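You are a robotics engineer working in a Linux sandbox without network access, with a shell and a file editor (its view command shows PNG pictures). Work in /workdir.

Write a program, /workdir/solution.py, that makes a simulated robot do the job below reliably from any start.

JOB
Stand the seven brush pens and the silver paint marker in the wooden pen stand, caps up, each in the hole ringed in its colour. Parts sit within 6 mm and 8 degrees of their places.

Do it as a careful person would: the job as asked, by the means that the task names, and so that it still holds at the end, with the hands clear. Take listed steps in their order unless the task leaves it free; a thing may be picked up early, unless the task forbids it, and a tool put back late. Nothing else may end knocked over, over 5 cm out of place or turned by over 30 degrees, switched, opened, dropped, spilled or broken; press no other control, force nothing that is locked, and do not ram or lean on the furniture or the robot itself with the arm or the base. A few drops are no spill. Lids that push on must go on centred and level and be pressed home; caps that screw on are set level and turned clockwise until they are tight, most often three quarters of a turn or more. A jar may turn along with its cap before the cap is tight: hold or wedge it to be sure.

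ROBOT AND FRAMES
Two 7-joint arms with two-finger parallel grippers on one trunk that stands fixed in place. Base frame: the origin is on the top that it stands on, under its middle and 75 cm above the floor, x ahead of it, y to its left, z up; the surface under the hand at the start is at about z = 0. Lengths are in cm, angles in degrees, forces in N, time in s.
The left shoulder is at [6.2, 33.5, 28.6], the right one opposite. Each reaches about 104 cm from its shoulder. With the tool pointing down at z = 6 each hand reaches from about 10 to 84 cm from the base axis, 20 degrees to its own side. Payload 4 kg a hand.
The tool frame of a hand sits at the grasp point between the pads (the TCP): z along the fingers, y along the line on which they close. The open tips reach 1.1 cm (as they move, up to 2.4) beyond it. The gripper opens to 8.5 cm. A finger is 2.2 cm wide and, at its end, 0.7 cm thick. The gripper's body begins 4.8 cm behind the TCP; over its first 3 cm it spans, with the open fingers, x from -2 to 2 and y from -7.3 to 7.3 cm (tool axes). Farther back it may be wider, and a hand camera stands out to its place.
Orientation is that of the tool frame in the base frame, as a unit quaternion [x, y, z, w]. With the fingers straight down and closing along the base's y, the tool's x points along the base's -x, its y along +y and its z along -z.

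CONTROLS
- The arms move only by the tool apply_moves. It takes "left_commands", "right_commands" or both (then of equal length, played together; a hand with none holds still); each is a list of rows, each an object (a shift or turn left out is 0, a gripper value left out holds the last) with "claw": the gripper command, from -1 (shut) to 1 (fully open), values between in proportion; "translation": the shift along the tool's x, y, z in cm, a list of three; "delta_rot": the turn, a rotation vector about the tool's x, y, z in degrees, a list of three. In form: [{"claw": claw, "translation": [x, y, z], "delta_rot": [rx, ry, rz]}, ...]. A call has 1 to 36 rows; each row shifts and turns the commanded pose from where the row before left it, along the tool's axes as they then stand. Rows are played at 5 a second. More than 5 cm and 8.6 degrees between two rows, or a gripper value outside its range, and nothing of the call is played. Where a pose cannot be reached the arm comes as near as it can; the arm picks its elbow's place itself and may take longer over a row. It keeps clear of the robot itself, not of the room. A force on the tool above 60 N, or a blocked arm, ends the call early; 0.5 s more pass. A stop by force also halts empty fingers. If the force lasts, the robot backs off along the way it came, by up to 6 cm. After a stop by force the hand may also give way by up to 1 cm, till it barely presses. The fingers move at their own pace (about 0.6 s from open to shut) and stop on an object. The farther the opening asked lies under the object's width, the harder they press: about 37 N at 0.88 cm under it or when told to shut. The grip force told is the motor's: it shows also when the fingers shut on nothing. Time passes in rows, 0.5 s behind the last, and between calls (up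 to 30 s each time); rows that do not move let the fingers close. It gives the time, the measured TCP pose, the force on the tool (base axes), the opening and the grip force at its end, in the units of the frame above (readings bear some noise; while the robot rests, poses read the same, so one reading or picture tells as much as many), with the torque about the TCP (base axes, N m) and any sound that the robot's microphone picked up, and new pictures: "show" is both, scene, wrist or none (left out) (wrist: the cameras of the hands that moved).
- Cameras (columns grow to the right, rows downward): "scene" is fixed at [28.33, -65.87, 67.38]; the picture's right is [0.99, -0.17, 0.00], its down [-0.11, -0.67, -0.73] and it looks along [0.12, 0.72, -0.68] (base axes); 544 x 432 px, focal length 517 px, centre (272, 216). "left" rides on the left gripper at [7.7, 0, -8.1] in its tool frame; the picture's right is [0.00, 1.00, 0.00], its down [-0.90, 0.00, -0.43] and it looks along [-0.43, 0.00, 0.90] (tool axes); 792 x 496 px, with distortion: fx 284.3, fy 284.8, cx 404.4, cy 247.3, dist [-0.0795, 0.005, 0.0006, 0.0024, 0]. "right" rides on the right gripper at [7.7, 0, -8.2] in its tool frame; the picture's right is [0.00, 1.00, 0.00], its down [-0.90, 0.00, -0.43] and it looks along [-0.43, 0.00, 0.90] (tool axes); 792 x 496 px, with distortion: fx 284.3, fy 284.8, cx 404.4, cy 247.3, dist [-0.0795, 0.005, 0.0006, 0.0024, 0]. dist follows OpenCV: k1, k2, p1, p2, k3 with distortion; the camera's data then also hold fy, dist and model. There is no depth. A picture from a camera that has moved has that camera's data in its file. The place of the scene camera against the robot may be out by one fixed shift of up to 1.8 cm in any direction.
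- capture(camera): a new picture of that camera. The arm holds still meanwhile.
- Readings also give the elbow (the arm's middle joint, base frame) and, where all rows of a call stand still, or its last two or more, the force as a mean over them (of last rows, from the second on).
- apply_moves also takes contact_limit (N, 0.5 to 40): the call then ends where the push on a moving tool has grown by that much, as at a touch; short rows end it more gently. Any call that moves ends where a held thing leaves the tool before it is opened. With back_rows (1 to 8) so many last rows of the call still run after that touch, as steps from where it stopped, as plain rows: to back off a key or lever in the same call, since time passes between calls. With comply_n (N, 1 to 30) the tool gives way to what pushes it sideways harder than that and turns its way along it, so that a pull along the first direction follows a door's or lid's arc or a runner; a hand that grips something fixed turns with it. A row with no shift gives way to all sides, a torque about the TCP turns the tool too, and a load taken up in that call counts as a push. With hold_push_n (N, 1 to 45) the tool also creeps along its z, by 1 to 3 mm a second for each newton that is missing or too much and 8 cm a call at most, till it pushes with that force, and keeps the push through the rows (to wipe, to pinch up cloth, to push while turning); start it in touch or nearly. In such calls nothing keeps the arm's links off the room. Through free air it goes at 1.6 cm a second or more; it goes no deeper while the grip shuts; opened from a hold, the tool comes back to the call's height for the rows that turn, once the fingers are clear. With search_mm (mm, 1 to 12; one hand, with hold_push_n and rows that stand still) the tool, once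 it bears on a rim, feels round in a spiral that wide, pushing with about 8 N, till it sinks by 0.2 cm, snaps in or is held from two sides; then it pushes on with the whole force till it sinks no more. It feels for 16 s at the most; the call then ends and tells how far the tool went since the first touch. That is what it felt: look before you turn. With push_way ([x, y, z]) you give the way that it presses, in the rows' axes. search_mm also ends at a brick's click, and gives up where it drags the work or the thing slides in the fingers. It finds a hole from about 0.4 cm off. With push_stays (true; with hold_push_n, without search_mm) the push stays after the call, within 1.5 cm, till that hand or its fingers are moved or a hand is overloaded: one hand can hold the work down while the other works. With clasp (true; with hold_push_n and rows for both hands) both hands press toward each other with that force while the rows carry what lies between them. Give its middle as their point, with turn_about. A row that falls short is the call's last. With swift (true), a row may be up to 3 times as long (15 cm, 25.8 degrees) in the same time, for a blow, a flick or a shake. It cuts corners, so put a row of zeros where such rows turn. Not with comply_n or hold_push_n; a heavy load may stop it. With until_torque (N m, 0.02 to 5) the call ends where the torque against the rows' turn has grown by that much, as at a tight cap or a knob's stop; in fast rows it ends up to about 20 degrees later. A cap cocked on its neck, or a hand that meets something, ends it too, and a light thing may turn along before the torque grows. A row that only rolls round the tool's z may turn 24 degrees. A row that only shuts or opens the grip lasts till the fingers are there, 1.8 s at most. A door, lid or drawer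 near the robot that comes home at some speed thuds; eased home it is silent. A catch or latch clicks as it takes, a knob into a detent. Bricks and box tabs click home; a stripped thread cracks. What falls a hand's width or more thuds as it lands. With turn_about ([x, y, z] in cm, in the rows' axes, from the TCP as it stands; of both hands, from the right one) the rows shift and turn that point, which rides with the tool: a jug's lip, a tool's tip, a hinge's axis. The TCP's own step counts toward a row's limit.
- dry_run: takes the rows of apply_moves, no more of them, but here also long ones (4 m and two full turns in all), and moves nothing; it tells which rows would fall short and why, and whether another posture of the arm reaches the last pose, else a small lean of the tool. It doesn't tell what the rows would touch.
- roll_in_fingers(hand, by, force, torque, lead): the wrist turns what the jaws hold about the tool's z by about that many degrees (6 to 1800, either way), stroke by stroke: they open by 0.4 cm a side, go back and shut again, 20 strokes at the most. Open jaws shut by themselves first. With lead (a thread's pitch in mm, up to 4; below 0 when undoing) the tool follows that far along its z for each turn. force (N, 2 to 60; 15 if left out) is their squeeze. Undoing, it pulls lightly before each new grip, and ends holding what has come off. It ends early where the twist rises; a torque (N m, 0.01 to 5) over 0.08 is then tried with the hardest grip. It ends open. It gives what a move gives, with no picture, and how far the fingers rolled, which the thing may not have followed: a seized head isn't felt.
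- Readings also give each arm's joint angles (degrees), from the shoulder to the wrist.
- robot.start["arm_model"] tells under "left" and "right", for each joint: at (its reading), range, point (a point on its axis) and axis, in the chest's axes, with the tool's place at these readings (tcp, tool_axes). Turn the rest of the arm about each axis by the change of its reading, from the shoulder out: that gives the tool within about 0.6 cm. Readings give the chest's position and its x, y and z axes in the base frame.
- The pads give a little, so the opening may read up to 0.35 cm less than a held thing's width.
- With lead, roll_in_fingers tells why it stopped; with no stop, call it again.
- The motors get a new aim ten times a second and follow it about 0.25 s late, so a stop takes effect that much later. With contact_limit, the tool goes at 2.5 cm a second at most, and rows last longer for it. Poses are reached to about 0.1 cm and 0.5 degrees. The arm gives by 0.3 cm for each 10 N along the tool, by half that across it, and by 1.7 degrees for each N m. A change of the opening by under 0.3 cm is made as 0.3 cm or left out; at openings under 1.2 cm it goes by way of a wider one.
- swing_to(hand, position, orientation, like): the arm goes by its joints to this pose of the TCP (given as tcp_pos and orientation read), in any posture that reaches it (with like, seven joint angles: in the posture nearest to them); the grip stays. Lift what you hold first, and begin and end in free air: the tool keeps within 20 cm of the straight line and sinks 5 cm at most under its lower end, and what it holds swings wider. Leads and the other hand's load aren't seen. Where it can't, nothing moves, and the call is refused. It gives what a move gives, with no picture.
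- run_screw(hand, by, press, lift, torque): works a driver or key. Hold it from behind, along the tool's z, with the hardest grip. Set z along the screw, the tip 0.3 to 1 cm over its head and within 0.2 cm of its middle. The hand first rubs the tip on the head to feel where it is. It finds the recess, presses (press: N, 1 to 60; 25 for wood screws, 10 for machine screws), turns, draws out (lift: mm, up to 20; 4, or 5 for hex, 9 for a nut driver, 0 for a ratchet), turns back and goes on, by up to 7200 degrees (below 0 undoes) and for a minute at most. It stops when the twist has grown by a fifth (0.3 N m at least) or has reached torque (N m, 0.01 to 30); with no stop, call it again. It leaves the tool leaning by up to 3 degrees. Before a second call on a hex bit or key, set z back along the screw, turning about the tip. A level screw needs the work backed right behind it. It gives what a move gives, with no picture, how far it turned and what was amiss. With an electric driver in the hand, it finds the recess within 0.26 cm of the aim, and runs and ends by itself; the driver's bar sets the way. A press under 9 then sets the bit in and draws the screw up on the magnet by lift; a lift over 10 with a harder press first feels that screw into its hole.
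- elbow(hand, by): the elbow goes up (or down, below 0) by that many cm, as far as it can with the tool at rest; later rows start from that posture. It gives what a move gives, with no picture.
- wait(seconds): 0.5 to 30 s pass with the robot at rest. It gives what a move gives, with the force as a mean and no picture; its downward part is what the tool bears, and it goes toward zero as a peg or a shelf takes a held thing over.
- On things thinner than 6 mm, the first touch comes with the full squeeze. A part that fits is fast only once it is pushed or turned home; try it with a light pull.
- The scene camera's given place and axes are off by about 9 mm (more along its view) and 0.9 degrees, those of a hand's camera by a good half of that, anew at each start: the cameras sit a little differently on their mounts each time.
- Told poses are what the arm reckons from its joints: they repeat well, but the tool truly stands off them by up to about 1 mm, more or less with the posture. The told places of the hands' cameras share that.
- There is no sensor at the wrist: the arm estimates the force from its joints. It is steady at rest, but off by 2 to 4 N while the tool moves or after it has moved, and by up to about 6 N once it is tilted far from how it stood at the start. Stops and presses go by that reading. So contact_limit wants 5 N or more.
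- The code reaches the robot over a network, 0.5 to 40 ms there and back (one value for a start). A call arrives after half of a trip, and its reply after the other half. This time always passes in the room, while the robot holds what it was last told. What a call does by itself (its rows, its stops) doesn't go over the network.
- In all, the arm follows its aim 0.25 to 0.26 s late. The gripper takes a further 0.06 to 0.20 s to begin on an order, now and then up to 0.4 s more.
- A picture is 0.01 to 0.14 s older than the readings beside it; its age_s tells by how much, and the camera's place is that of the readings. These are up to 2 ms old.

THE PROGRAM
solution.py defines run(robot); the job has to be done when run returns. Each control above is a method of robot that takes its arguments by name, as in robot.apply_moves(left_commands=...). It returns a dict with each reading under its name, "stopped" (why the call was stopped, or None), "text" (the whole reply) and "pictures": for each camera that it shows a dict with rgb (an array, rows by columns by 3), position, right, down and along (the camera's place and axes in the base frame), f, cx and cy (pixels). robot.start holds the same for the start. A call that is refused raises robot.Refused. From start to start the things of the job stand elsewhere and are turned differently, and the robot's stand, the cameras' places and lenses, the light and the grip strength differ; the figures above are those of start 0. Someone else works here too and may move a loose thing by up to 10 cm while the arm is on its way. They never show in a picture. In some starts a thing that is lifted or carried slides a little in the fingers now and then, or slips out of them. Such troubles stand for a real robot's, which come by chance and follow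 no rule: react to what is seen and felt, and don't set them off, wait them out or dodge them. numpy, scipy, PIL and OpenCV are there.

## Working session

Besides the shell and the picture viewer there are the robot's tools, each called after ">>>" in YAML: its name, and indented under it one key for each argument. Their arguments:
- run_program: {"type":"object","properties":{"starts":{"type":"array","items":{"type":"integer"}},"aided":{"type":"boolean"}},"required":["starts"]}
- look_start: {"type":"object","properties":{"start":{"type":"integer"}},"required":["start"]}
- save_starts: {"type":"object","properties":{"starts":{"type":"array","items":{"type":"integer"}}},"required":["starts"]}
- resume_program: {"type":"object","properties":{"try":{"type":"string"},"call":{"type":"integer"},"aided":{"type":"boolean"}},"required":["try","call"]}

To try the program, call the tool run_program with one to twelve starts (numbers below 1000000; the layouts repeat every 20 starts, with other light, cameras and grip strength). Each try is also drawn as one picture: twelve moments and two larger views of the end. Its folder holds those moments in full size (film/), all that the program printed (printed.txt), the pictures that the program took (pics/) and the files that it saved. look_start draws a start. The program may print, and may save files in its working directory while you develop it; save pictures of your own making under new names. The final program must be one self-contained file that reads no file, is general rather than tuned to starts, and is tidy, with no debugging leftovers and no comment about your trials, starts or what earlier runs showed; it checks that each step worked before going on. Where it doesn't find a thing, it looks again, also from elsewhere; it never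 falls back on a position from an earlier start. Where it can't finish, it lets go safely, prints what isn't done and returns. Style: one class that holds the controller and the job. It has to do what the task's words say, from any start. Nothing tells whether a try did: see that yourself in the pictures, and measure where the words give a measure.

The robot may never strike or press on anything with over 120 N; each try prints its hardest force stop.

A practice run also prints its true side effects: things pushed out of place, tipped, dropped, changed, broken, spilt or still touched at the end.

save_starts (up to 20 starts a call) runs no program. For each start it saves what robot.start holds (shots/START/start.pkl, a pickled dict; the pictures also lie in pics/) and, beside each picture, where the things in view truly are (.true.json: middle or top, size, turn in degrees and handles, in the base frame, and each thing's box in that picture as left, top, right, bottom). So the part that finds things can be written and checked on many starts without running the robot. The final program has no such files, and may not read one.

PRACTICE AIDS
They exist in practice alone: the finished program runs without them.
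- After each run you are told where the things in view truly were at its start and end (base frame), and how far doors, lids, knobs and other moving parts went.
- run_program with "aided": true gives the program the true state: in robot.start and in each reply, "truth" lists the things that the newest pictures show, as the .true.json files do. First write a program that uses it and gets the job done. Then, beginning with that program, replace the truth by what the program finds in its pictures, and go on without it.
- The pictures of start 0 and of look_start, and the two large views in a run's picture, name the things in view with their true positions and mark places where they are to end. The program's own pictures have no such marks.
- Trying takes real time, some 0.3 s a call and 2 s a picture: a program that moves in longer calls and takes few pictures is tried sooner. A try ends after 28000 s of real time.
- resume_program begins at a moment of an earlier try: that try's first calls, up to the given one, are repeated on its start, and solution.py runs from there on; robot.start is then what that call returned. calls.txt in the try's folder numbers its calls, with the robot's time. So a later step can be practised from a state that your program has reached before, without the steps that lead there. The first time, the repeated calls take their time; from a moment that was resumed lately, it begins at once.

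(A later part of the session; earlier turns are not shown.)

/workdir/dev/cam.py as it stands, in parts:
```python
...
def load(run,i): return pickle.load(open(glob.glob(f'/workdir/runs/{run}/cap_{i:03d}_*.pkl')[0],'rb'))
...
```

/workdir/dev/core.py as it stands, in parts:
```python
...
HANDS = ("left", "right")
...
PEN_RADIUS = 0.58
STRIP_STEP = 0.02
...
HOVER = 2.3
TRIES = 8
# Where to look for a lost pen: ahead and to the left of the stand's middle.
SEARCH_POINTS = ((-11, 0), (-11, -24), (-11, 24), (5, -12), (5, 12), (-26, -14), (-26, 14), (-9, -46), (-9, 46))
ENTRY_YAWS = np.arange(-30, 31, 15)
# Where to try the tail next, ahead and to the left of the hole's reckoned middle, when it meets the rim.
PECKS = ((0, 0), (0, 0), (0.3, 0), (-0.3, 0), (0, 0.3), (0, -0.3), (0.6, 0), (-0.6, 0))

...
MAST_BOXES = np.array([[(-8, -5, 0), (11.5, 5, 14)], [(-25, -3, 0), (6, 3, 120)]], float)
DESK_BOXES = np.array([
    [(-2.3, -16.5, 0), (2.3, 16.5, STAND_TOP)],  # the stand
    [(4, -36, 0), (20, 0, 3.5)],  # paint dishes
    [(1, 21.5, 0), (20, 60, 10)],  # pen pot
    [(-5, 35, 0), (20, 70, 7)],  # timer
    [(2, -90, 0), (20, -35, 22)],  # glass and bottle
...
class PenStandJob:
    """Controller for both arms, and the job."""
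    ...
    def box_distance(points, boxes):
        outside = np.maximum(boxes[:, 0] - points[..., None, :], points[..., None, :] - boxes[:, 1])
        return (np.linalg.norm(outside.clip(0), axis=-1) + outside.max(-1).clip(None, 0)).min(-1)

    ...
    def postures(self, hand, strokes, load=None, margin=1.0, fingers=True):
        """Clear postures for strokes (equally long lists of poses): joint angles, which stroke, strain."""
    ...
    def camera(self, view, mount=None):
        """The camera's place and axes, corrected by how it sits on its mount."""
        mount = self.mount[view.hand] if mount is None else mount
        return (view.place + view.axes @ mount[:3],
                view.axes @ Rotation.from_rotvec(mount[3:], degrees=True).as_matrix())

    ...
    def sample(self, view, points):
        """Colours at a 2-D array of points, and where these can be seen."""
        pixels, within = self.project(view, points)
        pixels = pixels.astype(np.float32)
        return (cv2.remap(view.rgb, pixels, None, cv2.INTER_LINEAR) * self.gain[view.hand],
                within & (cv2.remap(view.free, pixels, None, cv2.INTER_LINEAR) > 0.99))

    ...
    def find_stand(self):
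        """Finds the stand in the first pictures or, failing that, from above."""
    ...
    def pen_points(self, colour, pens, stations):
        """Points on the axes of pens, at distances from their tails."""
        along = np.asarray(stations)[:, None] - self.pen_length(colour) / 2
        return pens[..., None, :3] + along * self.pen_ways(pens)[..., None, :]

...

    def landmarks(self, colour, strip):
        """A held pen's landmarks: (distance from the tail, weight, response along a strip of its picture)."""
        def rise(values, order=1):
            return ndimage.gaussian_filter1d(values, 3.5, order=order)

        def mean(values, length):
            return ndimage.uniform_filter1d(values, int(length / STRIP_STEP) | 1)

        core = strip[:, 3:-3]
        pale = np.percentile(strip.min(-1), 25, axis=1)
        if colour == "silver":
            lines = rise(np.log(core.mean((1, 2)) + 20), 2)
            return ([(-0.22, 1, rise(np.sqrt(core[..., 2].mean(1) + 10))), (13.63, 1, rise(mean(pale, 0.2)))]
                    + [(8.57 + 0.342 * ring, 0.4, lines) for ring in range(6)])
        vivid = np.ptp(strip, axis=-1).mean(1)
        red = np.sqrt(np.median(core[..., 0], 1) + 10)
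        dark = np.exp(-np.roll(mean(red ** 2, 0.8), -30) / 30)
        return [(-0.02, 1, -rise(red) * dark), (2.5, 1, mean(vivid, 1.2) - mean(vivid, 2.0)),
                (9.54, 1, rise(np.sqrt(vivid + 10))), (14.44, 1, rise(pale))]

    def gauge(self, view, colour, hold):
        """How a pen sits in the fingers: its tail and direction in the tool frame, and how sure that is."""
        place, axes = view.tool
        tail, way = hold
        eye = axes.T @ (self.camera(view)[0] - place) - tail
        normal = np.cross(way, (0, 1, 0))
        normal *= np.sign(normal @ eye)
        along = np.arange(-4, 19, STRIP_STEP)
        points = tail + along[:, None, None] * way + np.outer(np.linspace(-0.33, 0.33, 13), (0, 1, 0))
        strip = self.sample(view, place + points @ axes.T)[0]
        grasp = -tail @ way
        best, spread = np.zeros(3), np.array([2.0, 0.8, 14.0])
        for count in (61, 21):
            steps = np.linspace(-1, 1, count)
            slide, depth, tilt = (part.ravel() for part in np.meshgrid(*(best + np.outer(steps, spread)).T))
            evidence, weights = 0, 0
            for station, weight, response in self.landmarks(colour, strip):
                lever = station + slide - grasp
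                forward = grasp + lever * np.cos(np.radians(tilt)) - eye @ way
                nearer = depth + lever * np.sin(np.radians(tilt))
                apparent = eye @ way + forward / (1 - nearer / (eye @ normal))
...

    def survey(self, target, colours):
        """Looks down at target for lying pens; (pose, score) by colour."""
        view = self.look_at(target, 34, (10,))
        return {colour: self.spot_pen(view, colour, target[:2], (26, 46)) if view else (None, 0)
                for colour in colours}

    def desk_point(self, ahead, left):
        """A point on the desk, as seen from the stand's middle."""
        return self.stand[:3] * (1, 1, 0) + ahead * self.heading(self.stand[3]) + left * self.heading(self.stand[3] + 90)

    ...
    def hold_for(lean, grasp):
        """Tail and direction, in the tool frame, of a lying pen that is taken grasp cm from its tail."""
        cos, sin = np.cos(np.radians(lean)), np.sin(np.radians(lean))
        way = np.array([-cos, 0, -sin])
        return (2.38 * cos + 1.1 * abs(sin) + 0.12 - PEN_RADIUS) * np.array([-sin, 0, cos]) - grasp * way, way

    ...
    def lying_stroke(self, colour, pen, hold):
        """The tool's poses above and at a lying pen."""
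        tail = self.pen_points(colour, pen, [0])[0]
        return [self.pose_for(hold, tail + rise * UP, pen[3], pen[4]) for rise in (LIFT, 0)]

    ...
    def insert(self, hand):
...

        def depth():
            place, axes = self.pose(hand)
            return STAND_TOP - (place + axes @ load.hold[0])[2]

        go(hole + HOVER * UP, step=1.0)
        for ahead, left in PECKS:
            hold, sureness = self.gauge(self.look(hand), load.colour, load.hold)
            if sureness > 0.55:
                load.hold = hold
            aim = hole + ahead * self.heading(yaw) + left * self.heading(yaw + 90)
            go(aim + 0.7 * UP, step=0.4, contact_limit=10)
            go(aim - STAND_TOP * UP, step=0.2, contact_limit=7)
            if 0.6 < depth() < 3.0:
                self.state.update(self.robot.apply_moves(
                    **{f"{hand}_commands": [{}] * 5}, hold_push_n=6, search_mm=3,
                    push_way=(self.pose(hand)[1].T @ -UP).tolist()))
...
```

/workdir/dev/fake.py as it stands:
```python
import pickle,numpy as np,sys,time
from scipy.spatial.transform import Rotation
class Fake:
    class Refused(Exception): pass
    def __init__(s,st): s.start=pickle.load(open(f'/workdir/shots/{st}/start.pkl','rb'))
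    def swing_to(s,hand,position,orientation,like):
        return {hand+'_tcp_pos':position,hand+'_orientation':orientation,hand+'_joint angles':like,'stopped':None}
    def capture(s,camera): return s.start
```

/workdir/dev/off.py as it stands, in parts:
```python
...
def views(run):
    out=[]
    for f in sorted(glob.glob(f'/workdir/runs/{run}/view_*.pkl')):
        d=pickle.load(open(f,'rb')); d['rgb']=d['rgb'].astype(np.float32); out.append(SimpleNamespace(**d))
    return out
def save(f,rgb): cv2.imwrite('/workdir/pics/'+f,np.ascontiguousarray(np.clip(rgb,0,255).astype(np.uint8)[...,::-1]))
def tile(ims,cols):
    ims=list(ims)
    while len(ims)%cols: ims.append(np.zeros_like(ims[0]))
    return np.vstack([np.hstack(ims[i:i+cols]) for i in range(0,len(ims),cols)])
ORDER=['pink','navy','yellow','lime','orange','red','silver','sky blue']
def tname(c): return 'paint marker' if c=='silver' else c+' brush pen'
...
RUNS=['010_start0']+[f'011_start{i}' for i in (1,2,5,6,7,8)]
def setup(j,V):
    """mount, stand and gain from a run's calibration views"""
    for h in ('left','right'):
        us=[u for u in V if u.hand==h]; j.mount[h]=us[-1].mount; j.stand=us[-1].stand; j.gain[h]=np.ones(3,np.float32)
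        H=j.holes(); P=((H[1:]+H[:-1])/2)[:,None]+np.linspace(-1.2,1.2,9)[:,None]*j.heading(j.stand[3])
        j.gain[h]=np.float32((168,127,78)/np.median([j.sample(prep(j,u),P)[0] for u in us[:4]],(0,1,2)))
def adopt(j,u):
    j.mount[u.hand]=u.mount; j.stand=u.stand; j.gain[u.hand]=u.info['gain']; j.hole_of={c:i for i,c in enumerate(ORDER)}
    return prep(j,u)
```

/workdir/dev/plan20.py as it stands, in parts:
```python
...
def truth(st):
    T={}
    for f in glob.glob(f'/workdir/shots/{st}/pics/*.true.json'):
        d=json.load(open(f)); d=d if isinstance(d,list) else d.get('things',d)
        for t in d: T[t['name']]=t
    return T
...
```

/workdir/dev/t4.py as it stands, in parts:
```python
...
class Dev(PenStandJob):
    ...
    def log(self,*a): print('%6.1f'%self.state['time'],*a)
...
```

```bash
cd /workdir; cat > dev/summ.py <<'E'
import sys,re,glob,numpy as np
num=lambda s:np.array(re.findall(r'-?\d+\.?\d*',s),float)
P=[];G=[];S=[]
for f in sorted(sum((glob.glob(f'/workdir/runs/{a}/log.txt') for a in sys.argv[1:]),[])):
    L=open(f).read().splitlines(); print('==',f.split('/')[-2],L[-1][:60]); cur=''
    for l in L:
        show=False
        if 'PEN' in l: cur=l.split('PEN')[1]; n=0
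        m=re.search(r'pick v \d+ .* score (\S+) moved \[(.*?)\] err \[(.*?)\]',l)
        if m:
            e=num(m[3]); P.append([float(m[1]),*e]); show=float(m[1])<0.65 or np.abs(e).max()>0.3 or np.abs(num(m[2])[:2]).max()>0.5
        m=re.search(r'gauge v \d+ q (\S+) tail shift \[(.*?)\] tilt (\S+) err \[(.*?)\]',l)
        if m:
            e=num(m[4]); G.append([float(m[1]),*e]); n+=1; show=float(m[1])<0.8 or np.abs(e[:2]).max()>0.25 or np.abs(num(m[2])).max()>0.4 or n>1
        m=re.search(r'stands v \d+ .* score (\S+)',l)
        if m: S.append(float(m[1])); show=S[-1]<0.36
        m=re.search(r'stop short by \[(.*?)\]',l)
        if m:
            z=num(m[1])[2]; show=not(0.3<z<0.85 or 2.3<z<3.4) or num(l.split('] w')[1])[0]>1.3 or 'force' not in l
        m=re.search(r'let go, tail at \[(.*?)\]',l)
        if m: show=num(m[1])[2]>0.95
        if show or any(k in l for k in ('Trouble','again','round','measure_pen','Giving')) or ('doubtful' in l and 'set()' not in l): print(cur,'|',re.sub(r' +',' ',l)[:175])
print('pick',np.mean(P,0).round(2),np.std(P,0).round(2),'gauge',np.mean(G,0).round(2),np.std(G,0).round(2),'stands',np.percentile(S,[0,5,50]))
E
python dev/summ.py '013_*'
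```

```text
== 013_start100 All eight pens stand in their holes.
 navy |  201.1 gauge v 22 q 0.79 tail shift [-0.03 0. -0.05] tilt -0.4 err [ 0.01 0.01 -0.08] 1
== 013_start101 All eight pens stand in their holes.
 navy |  80.6 gauge v 13 q 0.60 tail shift [-0.3 -0.17 -0.21] tilt 2.5 err [0.03 0.07 0.15] 0
 pink |  204.9 gauge v 22 q 0.75 tail shift [-0.06 -0.03 -0.32] tilt 0.5 err [0.11 0.07 0.07] 0
 lime |  290.6 gauge v 28 q 0.93 tail shift [-0.48 0.28 -0.02] tilt 5.4 err [ 0. -0.04 0.1 ] 1
 lime |  294.1 stop short by [0. 0.04 4.29] F [-1.7, 1.5, 3.5] w 1.04 stopped in row 7 (right hand): the force on the tool changed
 lime |  295.2 gauge v 29 q 0.97 tail shift [ 0.02 -0.01 0.02] tilt 0.0 err [ 0.02 -0.04 0.14] 6
 lime |  298.6 stop short by [-0.02 0.05 4.26] F [-2.4, 1.3, 4.7] w 1.04 stopped in row 6 (right hand): the force on the tool changed
 lime |  299.7 gauge v 30 q 0.97 tail shift [ 0.02 -0.01 -0.02] tilt -0.1 err [ 0.03 -0.04 0.1 ] 6
 lime |  303.1 stop short by [ 0.05 -0.03 4.31] F [-0.8, 1.1, 4.1] w 1.04 stopped in row 6 (right hand): the force on the tool changed
 lime |  304.2 gauge v 31 q 0.97 tail shift [ 0.01 -0.01 0.02] tilt 0.0 err [ 0.01 -0.03 0.09] 5
 lime |  307.8 stop short by [-0.03 -0.01 4.09] F [-1.3, 0.7, 1.2] w 1.04 stopped in row 7 (right hand): the force on the tool changed
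 lime |  309.0 gauge v 32 q 0.98 tail shift [-0.02 0.01 -0.03] tilt -0.2 err [0.01 0.04 0.06] 5
 lime |  312.4 stop short by [0.01 0.05 4.3 ] F [-1.8, 2.0, 4.6] w 1.04 stopped in row 6 (right hand): the force on the tool changed
 lime |  313.5 gauge v 33 q 0.98 tail shift [-0.01 0.01 0. ] tilt 0.2 err [-0.01 -0.03 0.08] 5
 lime |  317.0 stop short by [ 0.06 -0.02 4.29] F [-1.5, 1.5, 3.2] w 1.04 stopped in row 7 (right hand): the force on the tool changed
 lime |  318.1 gauge v 34 q 0.98 tail shift [-0.01 0.01 0.03] tilt 0.0 err [ 0.01 -0.04 0.06] 5
 lime |  321.5 stop short by [ 0.02 -0.01 4.34] F [-0.6, -0.2, 3.7] w 1.04 stopped in row 6 (right hand): the force on the tool changed
 lime |  322.6 gauge v 35 q 0.98 tail shift [ 0.01 -0. -0.02] tilt 0.0 err [-0.03 -0.03 0.07] 5
== 013_start102 All eight pens stand in their holes.
== 013_start103 All eight pens stand in their holes.
== 013_start104 All eight pens stand in their holes.
 pink |  395.5 pick v 34 pink score 0.26 moved [ 0.29 -0.97 0. -1.71 0. ] err [-0.11 0.51 -0.02] truth ([29.0, -29.0, 0.6], 20.0, 90)
 pink | Trouble: the pink pen isn't where it was.
 pink |  396.3 find again pink
 pink |  405.3 measure_pen v 36 pink score 0.77 moved [-0. -0.01 0. -0.4 0. ] err [ 0.09 0.04 -0.02] truth ([29.0, -29.0, 0.6], 20.0, 90)
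 pink |  405.3 measure_pen v 36 pink score 0.77 moved [-0.01 -0.01 0.03 -0.24 1.04] err [ 0.08 0.04 -0. ] truth ([29.0, -29.0, 0.6], 20.0, 90)
== 013_start105 All eight pens stand in their holes.
 navy |  221.6 gauge v 22 q 0.95 tail shift [-0.57 -0.33 0.01] tilt 2.7 err [-0.15 -0.11 0.09] 1
 navy |  225.2 stop short by [-0.02 -0.06 4.28] F [-2.5, 0.1, 0.4] w 1.04 stopped in row 7 (left hand): the force on the tool changed 
 navy |  226.3 gauge v 23 q 0.88 tail shift [ 0.07 0.04 -0.03] tilt -0.2 err [-0.15 -0.15 0.09] 3
 navy |  229.6 stop short by [ 0.04 -0.02 4.24] F [-0.8, 0.1, 0.0] w 1.04 stopped in row 7 (left hand): the force on the tool changed 
 navy |  230.8 gauge v 24 q 0.92 tail shift [0.05 0.03 0. ] tilt -0.5 err [-0.13 -0.08 0.05] 2
 navy |  234.1 stop short by [-0. -0.06 4.25] F [-2.7, -0.3, 1.2] w 1.04 stopped in row 7 (left hand): the force on the tool changed 
 navy |  235.2 gauge v 25 q 0.92 tail shift [-0.15 -0.09 -0. ] tilt 0.8 err [-0.21 -0.14 0.13] 2
== 013_start106 All eight pens stand in their holes.
 lime |  245.8 gauge v 22 q 0.75 tail shift [-0. 0. -0.1] tilt 0.0 err [-0.06 -0.04 0.02] 1
 silver |  379.8 pick v 31 silver score 0.07 moved [ 1.06 1.37 0. -0.49 0. ] err [ 2.01 3.89 -0.02] truth ([28.5, 0.7, 0.6], 157.0, 90)
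 silver | Trouble: the silver pen isn't where it was.
 silver |  380.6 find again silver
 silver |  383.8 measure_pen v 33 silver score 0.85 moved [-0.09 -0.03 0. -0.69 0. ] err [-0.23 -0.07 -0.02] truth ([28.5, 0.7, 0.6], 157.0, 90)
 silver |  383.8 measure_pen v 33 silver score 0.86 moved [-0.04 -0.04 -0.2 -0.51 -1.24] err [-0.23 -0.08 -0.07] truth ([28.5, 0.7, 0.6], 157.0, 90)
== 013_start107 All eight pens stand in their holes.
 sky blue |  169.8 gauge v 19 q 0.75 tail shift [ 0.13 -0.08 0. ] tilt -0.9 err [ 0.06 -0.07 -0.01] 0
 lime |  316.0 gauge v 28 q 0.78 tail shift [ 0.14 -0.08 -0.08] tilt -0.2 err [ 0.12 -0.06 0.03] 1
pick [ 0.81  0.08  0.05 -0.02] [0.12 0.26 0.48 0.  ] gauge [ 0.96  0.01 -0.01  0.01] [0.08 0.08 0.05 0.09] stands [0.43 0.49 0.62]
```

```bash
cd /workdir/dev; cat > dbg13.py <<'E'
from off import *
from core import *
ims=[];full=[]
for a in sys.argv[1:]:
    run,i=a.split(':'); u=pickle.load(open(f'/workdir/runs/{run}/view_{int(i):03d}.pkl','rb')); u['rgb']=u['rgb'].astype(np.float32); u=SimpleNamespace(**u)
    j=PenStandJob(fake.Fake(0)); v=adopt(j,u); c=u.info['c']; tail,way=u.info['hold']; P,R=v.tool
    along=np.arange(-4,19,0.02)
    im=j.sample(v,P+(tail+along[:,None,None]*way+np.outer(np.linspace(-1,1,101),(0,1,0)))@R.T)[0].transpose(1,0,2).copy()
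    strip=j.sample(v,P+(tail+along[:,None,None]*way+np.outer(np.linspace(-.33,.33,13),(0,1,0)))@R.T)[0]
    plot=np.zeros((70,len(along),3),np.float32); cols=[(255,80,80),(80,255,80),(120,120,255),(255,255,0)]*3
    for (s,w,r),col in zip(j.landmarks(c,strip),cols):
        m=np.abs(along-s)<2; y=68-60*(r/r[m].max()).clip(0); x=np.arange(len(along))
        cv2.polylines(plot,[np.column_stack([x[m],y[m]]).astype(np.int32)],False,col); plot[:8,int((s+4)/.02)]=col
    ims.append(np.vstack([im,plot])); full.append(u.rgb[:,270:530])
    print(a,c,np.degrees(np.arctan2(-way[2],-way[0])).round(1),(-tail@way).round(2))
save('a1.png',np.vstack([np.pad(tile(ims,1),((0,0),(0,260*5-1150),(0,0))),tile(full[:5],5)]))
E
python dbg13.py 013_start101:13 013_start101:28 013_start105:22 013_start101:22 013_start107:19
```

```text
013_start101:13 navy 25.0 8.2
013_start101:28 lime 25.0 7.4
013_start105:22 navy 25.0 8.2
013_start101:22 pink 25.0 7.4
013_start107:19 sky blue 25.0 7.4
```

View /workdir/pics/a1.png

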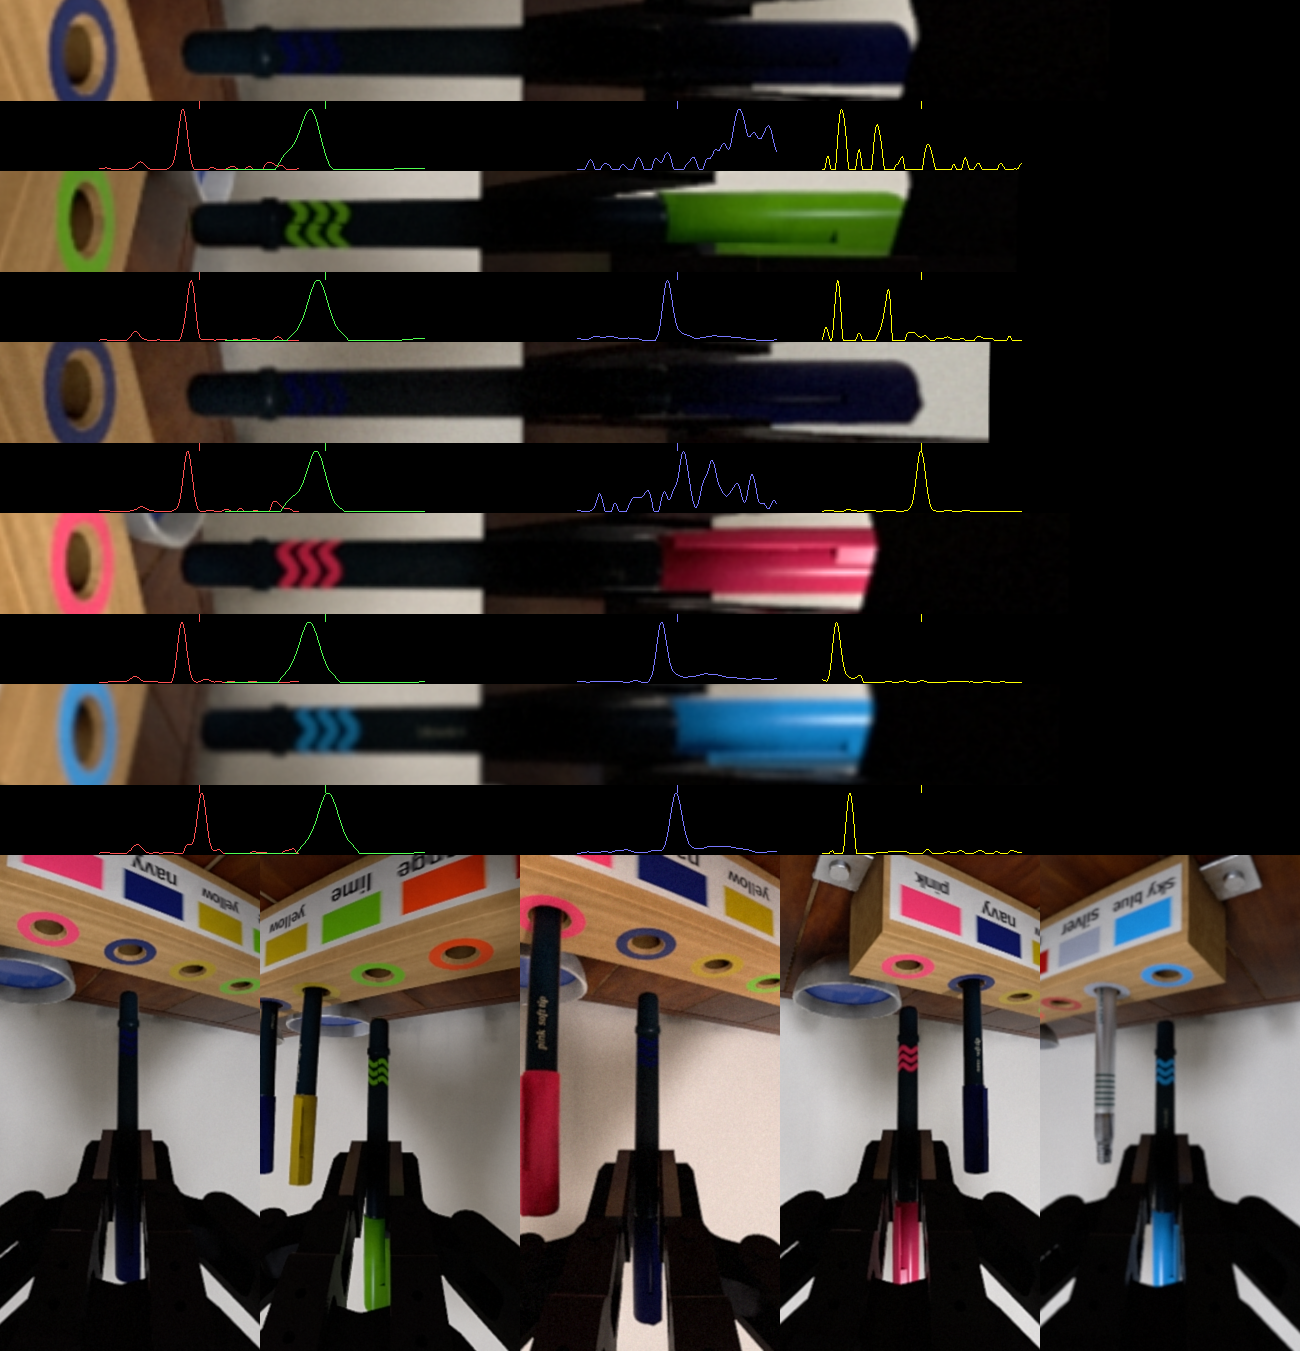

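```bash
cd /workdir/dev; cat > mkg.py <<'E'
# collects first gauge views with truth
from off import *
from core import *
D=[]
for run in RUNS:
    V=views(run); j=PenStandJob(fake.Fake(0)); setup(j,V)
    for i,u in enumerate(V):
        if u.tag!='hover' or u.width<0.5: continue
        u.mount=j.mount[u.hand]; u.info.update(gain=j.gain[u.hand],hold=j.hold_for(25,8.3)); u.info['hold']=(u.info['hold'][0]+0.08*np.array([-.42,0,.91]),u.info['hold'][1]); u.rgb=u.rgb.astype(np.uint8); u.name=f'{run}:{i}'; D.append(u)
for d in sorted(glob.glob('/workdir/runs/01[2-9]_*')+glob.glob('/workdir/runs/0[2-9]*_*')):
    last=None
    for f in sorted(glob.glob(d+'/view_*.pkl')):
        u=SimpleNamespace(**pickle.load(open(f,'rb')))
        if u.tag=='insert' and last!='insert' and tname(u.info['c']) in u.truth: u.name=d.split('/')[-1]+':'+str(int(f[-7:-4])); D.append(u)
        last=u.tag
pickle.dump(D,open('/tmp/gauge.pkl','wb')); print(len(D))
E
python mkg.py; cat > evg.py <<'E'
from off import *
from core import *
D=pickle.load(open('/tmp/gauge.pkl','rb')); j=PenStandJob(fake.Fake(0)); E={}; M={}
for u in D:
    v=adopt(j,u); c=u.info['c']; tail,way=u.info['hold']; P,R=v.tool; half=6.3 if c=='silver' else 6.5
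    T=v.truth[tname(c)]; ctr=np.array(T['centre']); fw=R[:,2]*(1,1,0); fw/=np.linalg.norm(fw)
    tw=R@way; moved=T['tilt']>1
    (t2,w2),q=j.gauge(v,c,(tail,way)); tilt=np.degrees(np.arcsin(np.cross(way,w2)[1]))
    if moved:
        print('TILTED',u.name,c,T['tilt'],'est tilt %.1f q %.2f'%(tilt,q),'ctr err %.2f'%((P+R@(t2+half*w2)-ctr)@fw),'nominal ctr err %.2f'%((P+R@(tail+half*way)-ctr)@fw)); continue
    tt=ctr-half*tw; e=(P+R@t2-tt)@fw; n=(P+R@tail-tt)@fw
    E.setdefault(c if c in('silver','navy') else 'other',[]).append([e,n,tilt,(P+R@t2-tt)[2],q])
    if abs(e)>0.2 or q<0.5: print(u.name,c,'err %.2f nominal %.2f tilt %.1f q %.2f'%(e,n,tilt,q))
    along=np.arange(-4,19,0.02)
    strip=j.sample(v,tt+along[:,None,None]*tw+np.outer(np.linspace(-.33,.33,13),R[:,1]))[0]
    m=[]
    for L in j.landmarks(c,strip):
        s,r=L[0],L[-1]; k=np.argmax(r*(np.abs(along-s)<(.17 if c=='silver' and 8<s<11 else .45))); m.append((along[k]-s,r[k]))
    M.setdefault(c,[]).append(m)
for k,e in E.items(): print(k,len(e),'err nom tilt z q',np.mean(e,0),np.std(e,0))
if len(sys.argv)>1:
  for k,m in M.items():
    m=np.array(m); d=m[:,:,0]-m[:,:1,0]; print(k,'first %.2f'%np.median(m[:,0,0]),'rel',np.median(d,0),'mad',1.48*np.median(np.abs(d-np.median(d,0)),0),'peak',np.round(np.median(m[:,:,1],0),3).tolist(), np.round(np.percentile(m[:,:,1],10,axis=0),3).tolist())
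E
python evg.py 1
```

```text
132
010_start0:44 navy err -0.28 nominal 0.01 tilt 0.9 q 0.96
011_start7:54 red err -0.23 nominal -0.08 tilt 0.2 q 1.00
TILTED 011_start8:44 silver 3 est tilt -2.9 q 0.91 ctr err 0.17 nominal ctr err -0.30
012_start13:38 navy err -0.32 nominal 0.06 tilt 1.2 q 1.00
012_start8:19 silver err 0.20 nominal -0.01 tilt 0.2 q 0.93
012_start8:26 sky blue err 0.21 nominal -0.00 tilt -0.1 q 1.00
TILTED 012_start8:35 lime 2 est tilt -0.5 q 1.00 ctr err 0.19 nominal ctr err -0.13
012_start8:38 orange err 0.23 nominal 0.02 tilt -0.6 q 0.99
013_start101:13 navy err -0.22 nominal 0.13 tilt 2.5 q 0.60
013_start101:28 lime err -0.59 nominal -0.03 tilt 5.4 q 0.93
013_start105:22 navy err -0.49 nominal 0.17 tilt 2.7 q 0.95
other 98 err nom tilt z q [-0.    0.    0.04 -0.02  0.98] [0.11 0.06 0.76 0.08 0.06]
navy 16 err nom tilt z q [-0.13  0.02  0.59  0.04  0.92] [0.15 0.07 0.92 0.1  0.13]
silver 16 err nom tilt z q [-0.   -0.01  0.57  0.05  0.93] [0.09 0.05 0.26 0.08 0.03]
orange first -0.02 rel [ 0.    0.   -0.02 -0.02] mad [0.   0.03 0.06 0.1 ] peak [0.267, 28.805, 0.307, 15.063] [0.248, 26.487, 0.208, 11.113]
lime first 0.00 rel [0.   0.02 0.04 0.04] mad [0.   0.   0.06 0.15] peak [0.271, 19.694, 0.35, 15.1] [0.243, 17.071, 0.223, 0.108]
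pink first -0.02 rel [0.   0.02 0.   0.04] mad [0.   0.03 0.06 0.12] peak [0.277, 30.31, 0.41, 13.649] [0.252, 26.9, 0.23, 4.774]
navy first -0.03 rel [0.   0.02 0.09 0.05] mad [0.   0.03 0.1  0.1 ] peak [0.33, 6.023, 0.07, 13.751] [0.279, 4.725, 0.016, 5.732]
yellow first 0.00 rel [ 0.    0.02 -0.02  0.02] mad [0.   0.03 0.06 0.09] peak [0.305, 22.594, 0.384, 15.138] [0.266, 20.166, 0.174, 10.274]
sky blue first -0.04 rel [0.   0.02 0.   0.01] mad [0.   0.   0.06 0.1 ] peak [0.311, 25.819, 0.406, 16.233] [0.274, 22.221, 0.297, 13.032]
silver first 0.04 rel [ 0.   -0.11 -0.02 -0.03 -0.04 -0.06 -0.06 -0.06] mad [0.   0.13 0.09 0.09 0.09 0.09 0.09 0.09] peak [0.387, 7.396, 0.023, 0.024, 0.024, 0.023, 0.022, 0.022] [0.28, 6.434, 0.014, 0.018, 0.018, 0.016, 0.015, 0.015]
red first -0.04 rel [0. 0. 0. 0.] mad [0.   0.03 0.06 0.09] peak [0.301, 20.371, 0.358, 16.537] [0.248, 18.717, 0.131, 7.468]
```

```bash
cd /workdir/dev; python - <<'E'
s=open('core.py').read()
old=s[s.index("    def landmarks("):s.index("    def survey(")]
new='''    def landmarks(self, colour, strip):
        """A held pen's landmarks along a strip of its picture: (distance from the tail, weight, response).

        A response comes near 1 where the landmark shows clearly."""
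        def rise(values, order=1):
            return ndimage.gaussian_filter1d(values, 4, order=order)

        def mean(values, length):
            return ndimage.uniform_filter1d(values, int(length / STRIP_STEP) | 1)

        core, pale = strip[:, 3:-3], strip.min(-1)
        if colour == "silver":
            lines = rise(np.log(core.mean((1, 2)) + 20), 2) / 0.008
            return ([(-0.18, 1, rise(np.sqrt(core[..., 2].mean(1) + 10)) / 0.2),
                     (13.56, 1, rise(mean(np.percentile(pale, 25, axis=1), 0.2)) / 4)]
                    + [(8.57 + 0.335 * ring, 0.3, lines) for ring in range(6)])
        vivid = np.ptp(strip, axis=-1).mean(1)
        red = np.median(core[..., 0], 1) + 10
        dark = np.exp(-np.roll(mean(red, 0.8), -30) / 30)
        return [(-0.02, 1, -rise(np.sqrt(red)) * dark / 0.15), (2.5, 1, (mean(vivid, 1.2) - mean(vivid, 2.0)) / 3),
                (9.54, 1, rise(np.sqrt(vivid + 10)) / 0.2), (CE, 1, rise(np.percentile(pale, PC, axis=1)) / 7)]

    def gauge(self, view, colour, hold):
        """How a pen sits in the fingers: its tail and direction in the tool frame, and how sure that is.

        The camera sees the pen edge-on, so its distance and tilt follow from how its landmarks are spaced."""
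        place, axes = view.tool
        tail, way = hold
        eye = axes.T @ (self.camera(view)[0] - place) - tail
        normal = np.cross(way, (0, 1, 0))
        normal *= np.sign(normal @ eye)
        along = np.arange(-4, 19, STRIP_STEP)
        points = tail + along[:, None, None] * way + np.outer(np.linspace(-0.33, 0.33, 13), (0, 1, 0))
        landmarks = self.landmarks(colour, self.sample(view, place + points @ axes.T)[0])
        grasp = -tail @ way
        best, spread = np.zeros(3), np.array([2.0, 0.8, 14.0])
        for count in (61, 21):
            steps = np.linspace(-1, 1, count)
            slide, depth, tilt = (part.ravel() for part in np.meshgrid(*(best + np.outer(steps, spread)).T))
            evidence = 0
            for station, weight, response in landmarks:
                lever = station + slide - grasp
                forward = grasp + lever * np.cos(np.radians(tilt)) - eye @ way
                nearer = depth + lever * np.sin(np.radians(tilt))
                apparent = eye @ way + forward / (1 - nearer / (eye @ normal))
                top = max(response[np.abs(along - station) < 2].max(), 1)
                evidence = evidence + weight * np.interp(apparent, along, response.clip(0) / top)
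            doubt = np.log1p(np.stack([slide / 0.3, depth / PD, tilt / PT]) ** 2).sum(0)
            index = np.argmax(EW * evidence - doubt)
            best, spread = np.array([slide[index], depth[index], tilt[index]]), spread / 12
        slide, depth, tilt = best
        turned = way * np.cos(np.radians(tilt)) + normal * np.sin(np.radians(tilt))
        return (tail + grasp * way + depth * normal + (slide - grasp) * turned, turned), evidence[index] / 4

'''
s=s.replace(old,new)
s=s.replace("TRIES = 8\n","TRIES = 8\nCE,PC,PD,PT,EW=14.44,25,0.05,0.7,6\n")
open('core.py','w').write(s)
E
cat > evg2.py <<'E'
from off import *
import core
from core import *
D=pickle.load(open('/tmp/gauge.pkl','rb')); j=PenStandJob(fake.Fake(0))
VV=[]
for u in D:
    v=adopt(j,u); v.rgb=v.rgb.astype(np.uint8); VV.append((u,v))
def ev(**kw):
    for k,x in kw.items(): setattr(core,k,x)
    rng=np.random.default_rng(1); A=[];B=[];names=[]
    for u,v in VV:
        j.mount[u.hand]=u.mount; j.gain[u.hand]=u.info['gain']; v8=v.rgb; v.rgb=v8.astype(np.float32)
        c=u.info['c']; tail,way=u.info['hold']; P,R=v.tool; half=6.3 if c=='silver' else 6.5
        T=v.truth[tname(c)]; ctr=np.array(T['centre']); fw=R[:,2]*(1,1,0); fw/=np.linalg.norm(fw)
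        if T['tilt']<=1:
            tt=ctr-half*R@way
            (t2,w2),q=j.gauge(v,c,(tail,way)); A.append((P+R@t2-tt)@fw); names.append(c)
            n=np.cross(way,(0,1,0)); g=-tail@way; ti=np.radians(rng.choice([-1,1])*rng.uniform(2,5)); w=way*np.cos(ti)+n*np.sin(ti)
            t=tail+g*way+rng.uniform(-.35,.35)*n-(g+rng.uniform(-.4,.4))*w
            (t2,w2),q=j.gauge(v,c,(t,w)); B.append(((P+R@t2-tt)@fw,(P+R@t-tt)@fw))
        v.rgb=v8
    A=np.abs(A); B=np.abs(B)
    print(kw,'still: rms %.3f >0.2: %d max %.2f'%(np.sqrt((A**2).mean()),(A>0.2).sum(),A.max()),'| slid: median %.2f (%.2f) >0.2: %d >0.5: %d max %.2f'%(np.median(B[:,0]),np.median(B[:,1]),(B[:,0]>0.2).sum(),(B[:,0]>0.5).sum(),B[:,0].max()),flush=True)
for a in sys.argv[1:]: ev(**eval('dict('+a+')'))
E
export OMP_NUM_THREADS=1 OPENBLAS_NUM_THREADS=1; python evg2.py "PD=.05,PT=.7,EW=6" "PD=.05,PT=.7,EW=10" "PD=.02,PT=.3,EW=10" "PD=.12,PT=2,EW=8"  > /tmp/p1.txt & python evg2.py "CE=14.36,PC=80,PD=.05,PT=.7,EW=6" "PD=.05,PT=.7,EW=10" "PD=.02,PT=.3,EW=10" "PD=.12,PT=2,EW=8" > /tmp/p2.txt; wait; cat /tmp/p1.txt /tmp/p2.txt
```

```text
{'PD': 0.05, 'PT': 0.7, 'EW': 6} still: rms 0.073 >0.2: 0 max 0.19 | slid: median 0.11 (0.47) >0.2: 43 >0.5: 14 max 1.02
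{'PD': 0.05, 'PT': 0.7, 'EW': 10} still: rms 0.081 >0.2: 1 max 0.20 | slid: median 0.10 (0.47) >0.2: 28 >0.5: 5 max 0.67
{'PD': 0.02, 'PT': 0.3, 'EW': 10} still: rms 0.074 >0.2: 0 max 0.19 | slid: median 0.10 (0.47) >0.2: 33 >0.5: 9 max 1.02
{'PD': 0.12, 'PT': 2, 'EW': 8} still: rms 0.094 >0.2: 4 max 0.23 | slid: median 0.09 (0.47) >0.2: 22 >0.5: 1 max 0.53
{'CE': 14.36, 'PC': 80, 'PD': 0.05, 'PT': 0.7, 'EW': 6} still: rms 0.073 >0.2: 1 max 0.21 | slid: median 0.15 (0.47) >0.2: 58 >0.5: 15 max 1.02
{'PD': 0.05, 'PT': 0.7, 'EW': 10} still: rms 0.084 >0.2: 0 max 0.19 | slid: median 0.11 (0.47) >0.2: 35 >0.5: 5 max 0.66
{'PD': 0.02, 'PT': 0.3, 'EW': 10} still: rms 0.080 >0.2: 1 max 0.24 | slid: median 0.12 (0.47) >0.2: 43 >0.5: 9 max 1.02
{'PD': 0.12, 'PT': 2, 'EW': 8} still: rms 0.104 >0.2: 6 max 0.26 | slid: median 0.10 (0.47) >0.2: 27 >0.5: 0 max 0.50
```

```bash
cd /workdir/dev; python - <<'E'
s=open('core.py').read()
s=s.replace("CE,PC,PD,PT,EW=14.44,25,0.05,0.7,6\n","")
s=s.replace("(CE, 1, rise(np.percentile(pale, PC, axis=1)) / 7)]","(14.44, 1, rise(pale) / 7)]")
s=s.replace("core, pale = strip[:, 3:-3], strip.min(-1)","core, pale = strip[:, 3:-3], np.percentile(strip.min(-1), 25, axis=1)")
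s=s.replace("rise(mean(np.percentile(pale, 25, axis=1), 0.2)) / 4)","rise(mean(pale, 0.2)) / 4)")
s=s.replace("depth / PD, tilt / PT]","depth / 0.07, tilt]").replace("EW * evidence","10 * evidence")
s=s.replace("PECKS = ((0, 0), (0, 0), (0.3, 0), (-0.3, 0), (0, 0.3), (0, -0.3), (0.6, 0), (-0.6, 0))",
"PECKS = ((0, 0), (0, 0), (0.25, 0), (-0.25, 0), (0.5, 0), (-0.5, 0), (0, 0.25), (0, -0.25), (0.75, 0), (-0.75, 0))")
s=s.replace("if sureness > 0.55:","if sureness > 0.4:")
open('core.py','w').write(s)
E
cat > reach.py <<'E'
from off import *
from core import *
class J(PenStandJob):
    def grip(s,h,w): return w
st=int(sys.argv[1]); j=J(fake.Fake(st)); j.find_stand(); j.hole_of={c:i for i,c in enumerate(ORDER)}; j.active='left'
j.barred=set(ORDER)
def can(pen,leans,grasps,rev=False):
    S=[j.lying_stroke('red',pen+(0,0,0,t,0),j.hold_for(l,g)) for l in leans for g in grasps for t in ((0,180) if rev else (0,))]
    return any(len(j.postures(h,S,None,0.5,False)[0]) for h in HANDS)
for ahead in (14,10,7,4,-4,-6,-8,-11,-15,-20,-25,-30):
    row=[]
    for left in (-44,-32,-22,-10,0,10,22,32):
        t=''
        for yaw in range(0,360,45):
            pen=np.array([*j.desk_point(ahead,left)[:2],PEN_RADIUS,yaw,0]); P=j.pen_points('red',pen,np.arange(15))-j.stand[:3]*(1,1,0)
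            if j.box_distance(P,DESK_BOXES[[0,6]]).min()<0.6 or j.box_distance(P+j.stand[:3]*(1,1,0),MAST_BOXES).min()<0.6: t+=' '
            elif can(pen,(25,15),(8.2,6.6)): t+='.'
            elif can(pen,(0,-15,15,-30,30),(7,5.5,8.4,4)): t+='b'
            elif can(pen,(0,-15,15,-30,30,-45,45),(7,5.5,8.4,4,10,2.5,11.5),True): t+='r'
            else: t+='#'
        row.append(t)
    print('%3d'%ahead,'|'.join(row),flush=True)
E
export OMP_NUM_THREADS=1 OPENBLAS_NUM_THREADS=1; python reach.py 0 > /tmp/p1.txt & python reach.py 11 > /tmp/p2.txt; wait; cat /tmp/p1.txt; echo; cat /tmp/p2.txt
```

```text
 14   #   # |  #   # |  #   # |  #   # |  #   # |  #   # |  #   # |  #   # 
 10  ### ###| ### ###| ### ###| ### ###| ##r ##r| r#. .#b| ### ###| ### ###
  7 ########|########|r## r## |  #   # |  #   # |  #   # |# b## r#|########
  4 r###r###|r##rr##r|br# rr# |  #   # |  #   # |  #   # |r ##r ##|########
 -4 bb#.r.#b|b.....bb|. ... ..|  #   # |  #   # |  #   # |bbr ..r |rb##r.##
 -6 bb.....b|b...b..b|. ... ..|  #   # |  #   # |  #   # |b.b ... |bb##r.##
 -8 ....b...|....bb..|....b...| b.. ..b| b.. ..b| b.. ..b|........|b.brb..b
-11 ...bb...|...bbb..|....bb..|........|........|........|...b....|..bbb...
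-15 ..bbb...|...bbb..|....bbb.|.....b..|........|........|...b....|..bbb...
-20 ..bbbb..|..bbbbb.|....bbb.|.....bb.|........|........|..bb....|.bbbb...
-25 .bbbbb..|.brbbbr.|...bbbbr|......b.|....b...|....b...|.bbb....|.#bbb#..
-30 .bbbbb..|rrrbbrrr|rrrrbbbr|...b.bbb| rr  br |r rbb bb|.bbb....|r#bbb#rr

 14   #   # |  #   # |  #   # |  #   # |  #   # |  #   # |  #   # |  #   # 
 10  ### ###| ### ###| ### ###| ### ###| ##r ##r| r#. .#b| ### ###| ### ###
  7 ########|########|r## r## |  #   # |  #   # |  #   # |# b## r#|########
  4 r###r###|b##rr##r|br# rr# |  #   # |  #   # |  #   # |r ##r ##|########
 -4 bb#...#b|b.....bb|. ... ..|  #   # |  #   # |  #   # |bbr ..r |bb##r.##
 -6 bb.....b|b......b|. ... ..|  #   # |  #   # |  #   # |bbb ... |bb##..##
 -8 ........|........|........| b.. ..b| b.. ..b| b.. ..b|........|b.br...b
-11 ........|........|........|........|........|........|........|..b.b...
-15 ...bbb..|....bb..|........|........|........|...b....|...bbb..|..b.bb..
-20 ...bbb..|....bbb.|........|........|........|...bb...|...bbb..|..bbbbb.
-25 ...bbbb.|....bbb.|......b.|........|........|..bbb...|..bbbb..|..rbbbr.
-30 ..rbbbbb|....bbb.|......b.|....b...|..b.....|.bbbb...|.bbbbbr.|.#rbb#rb
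```

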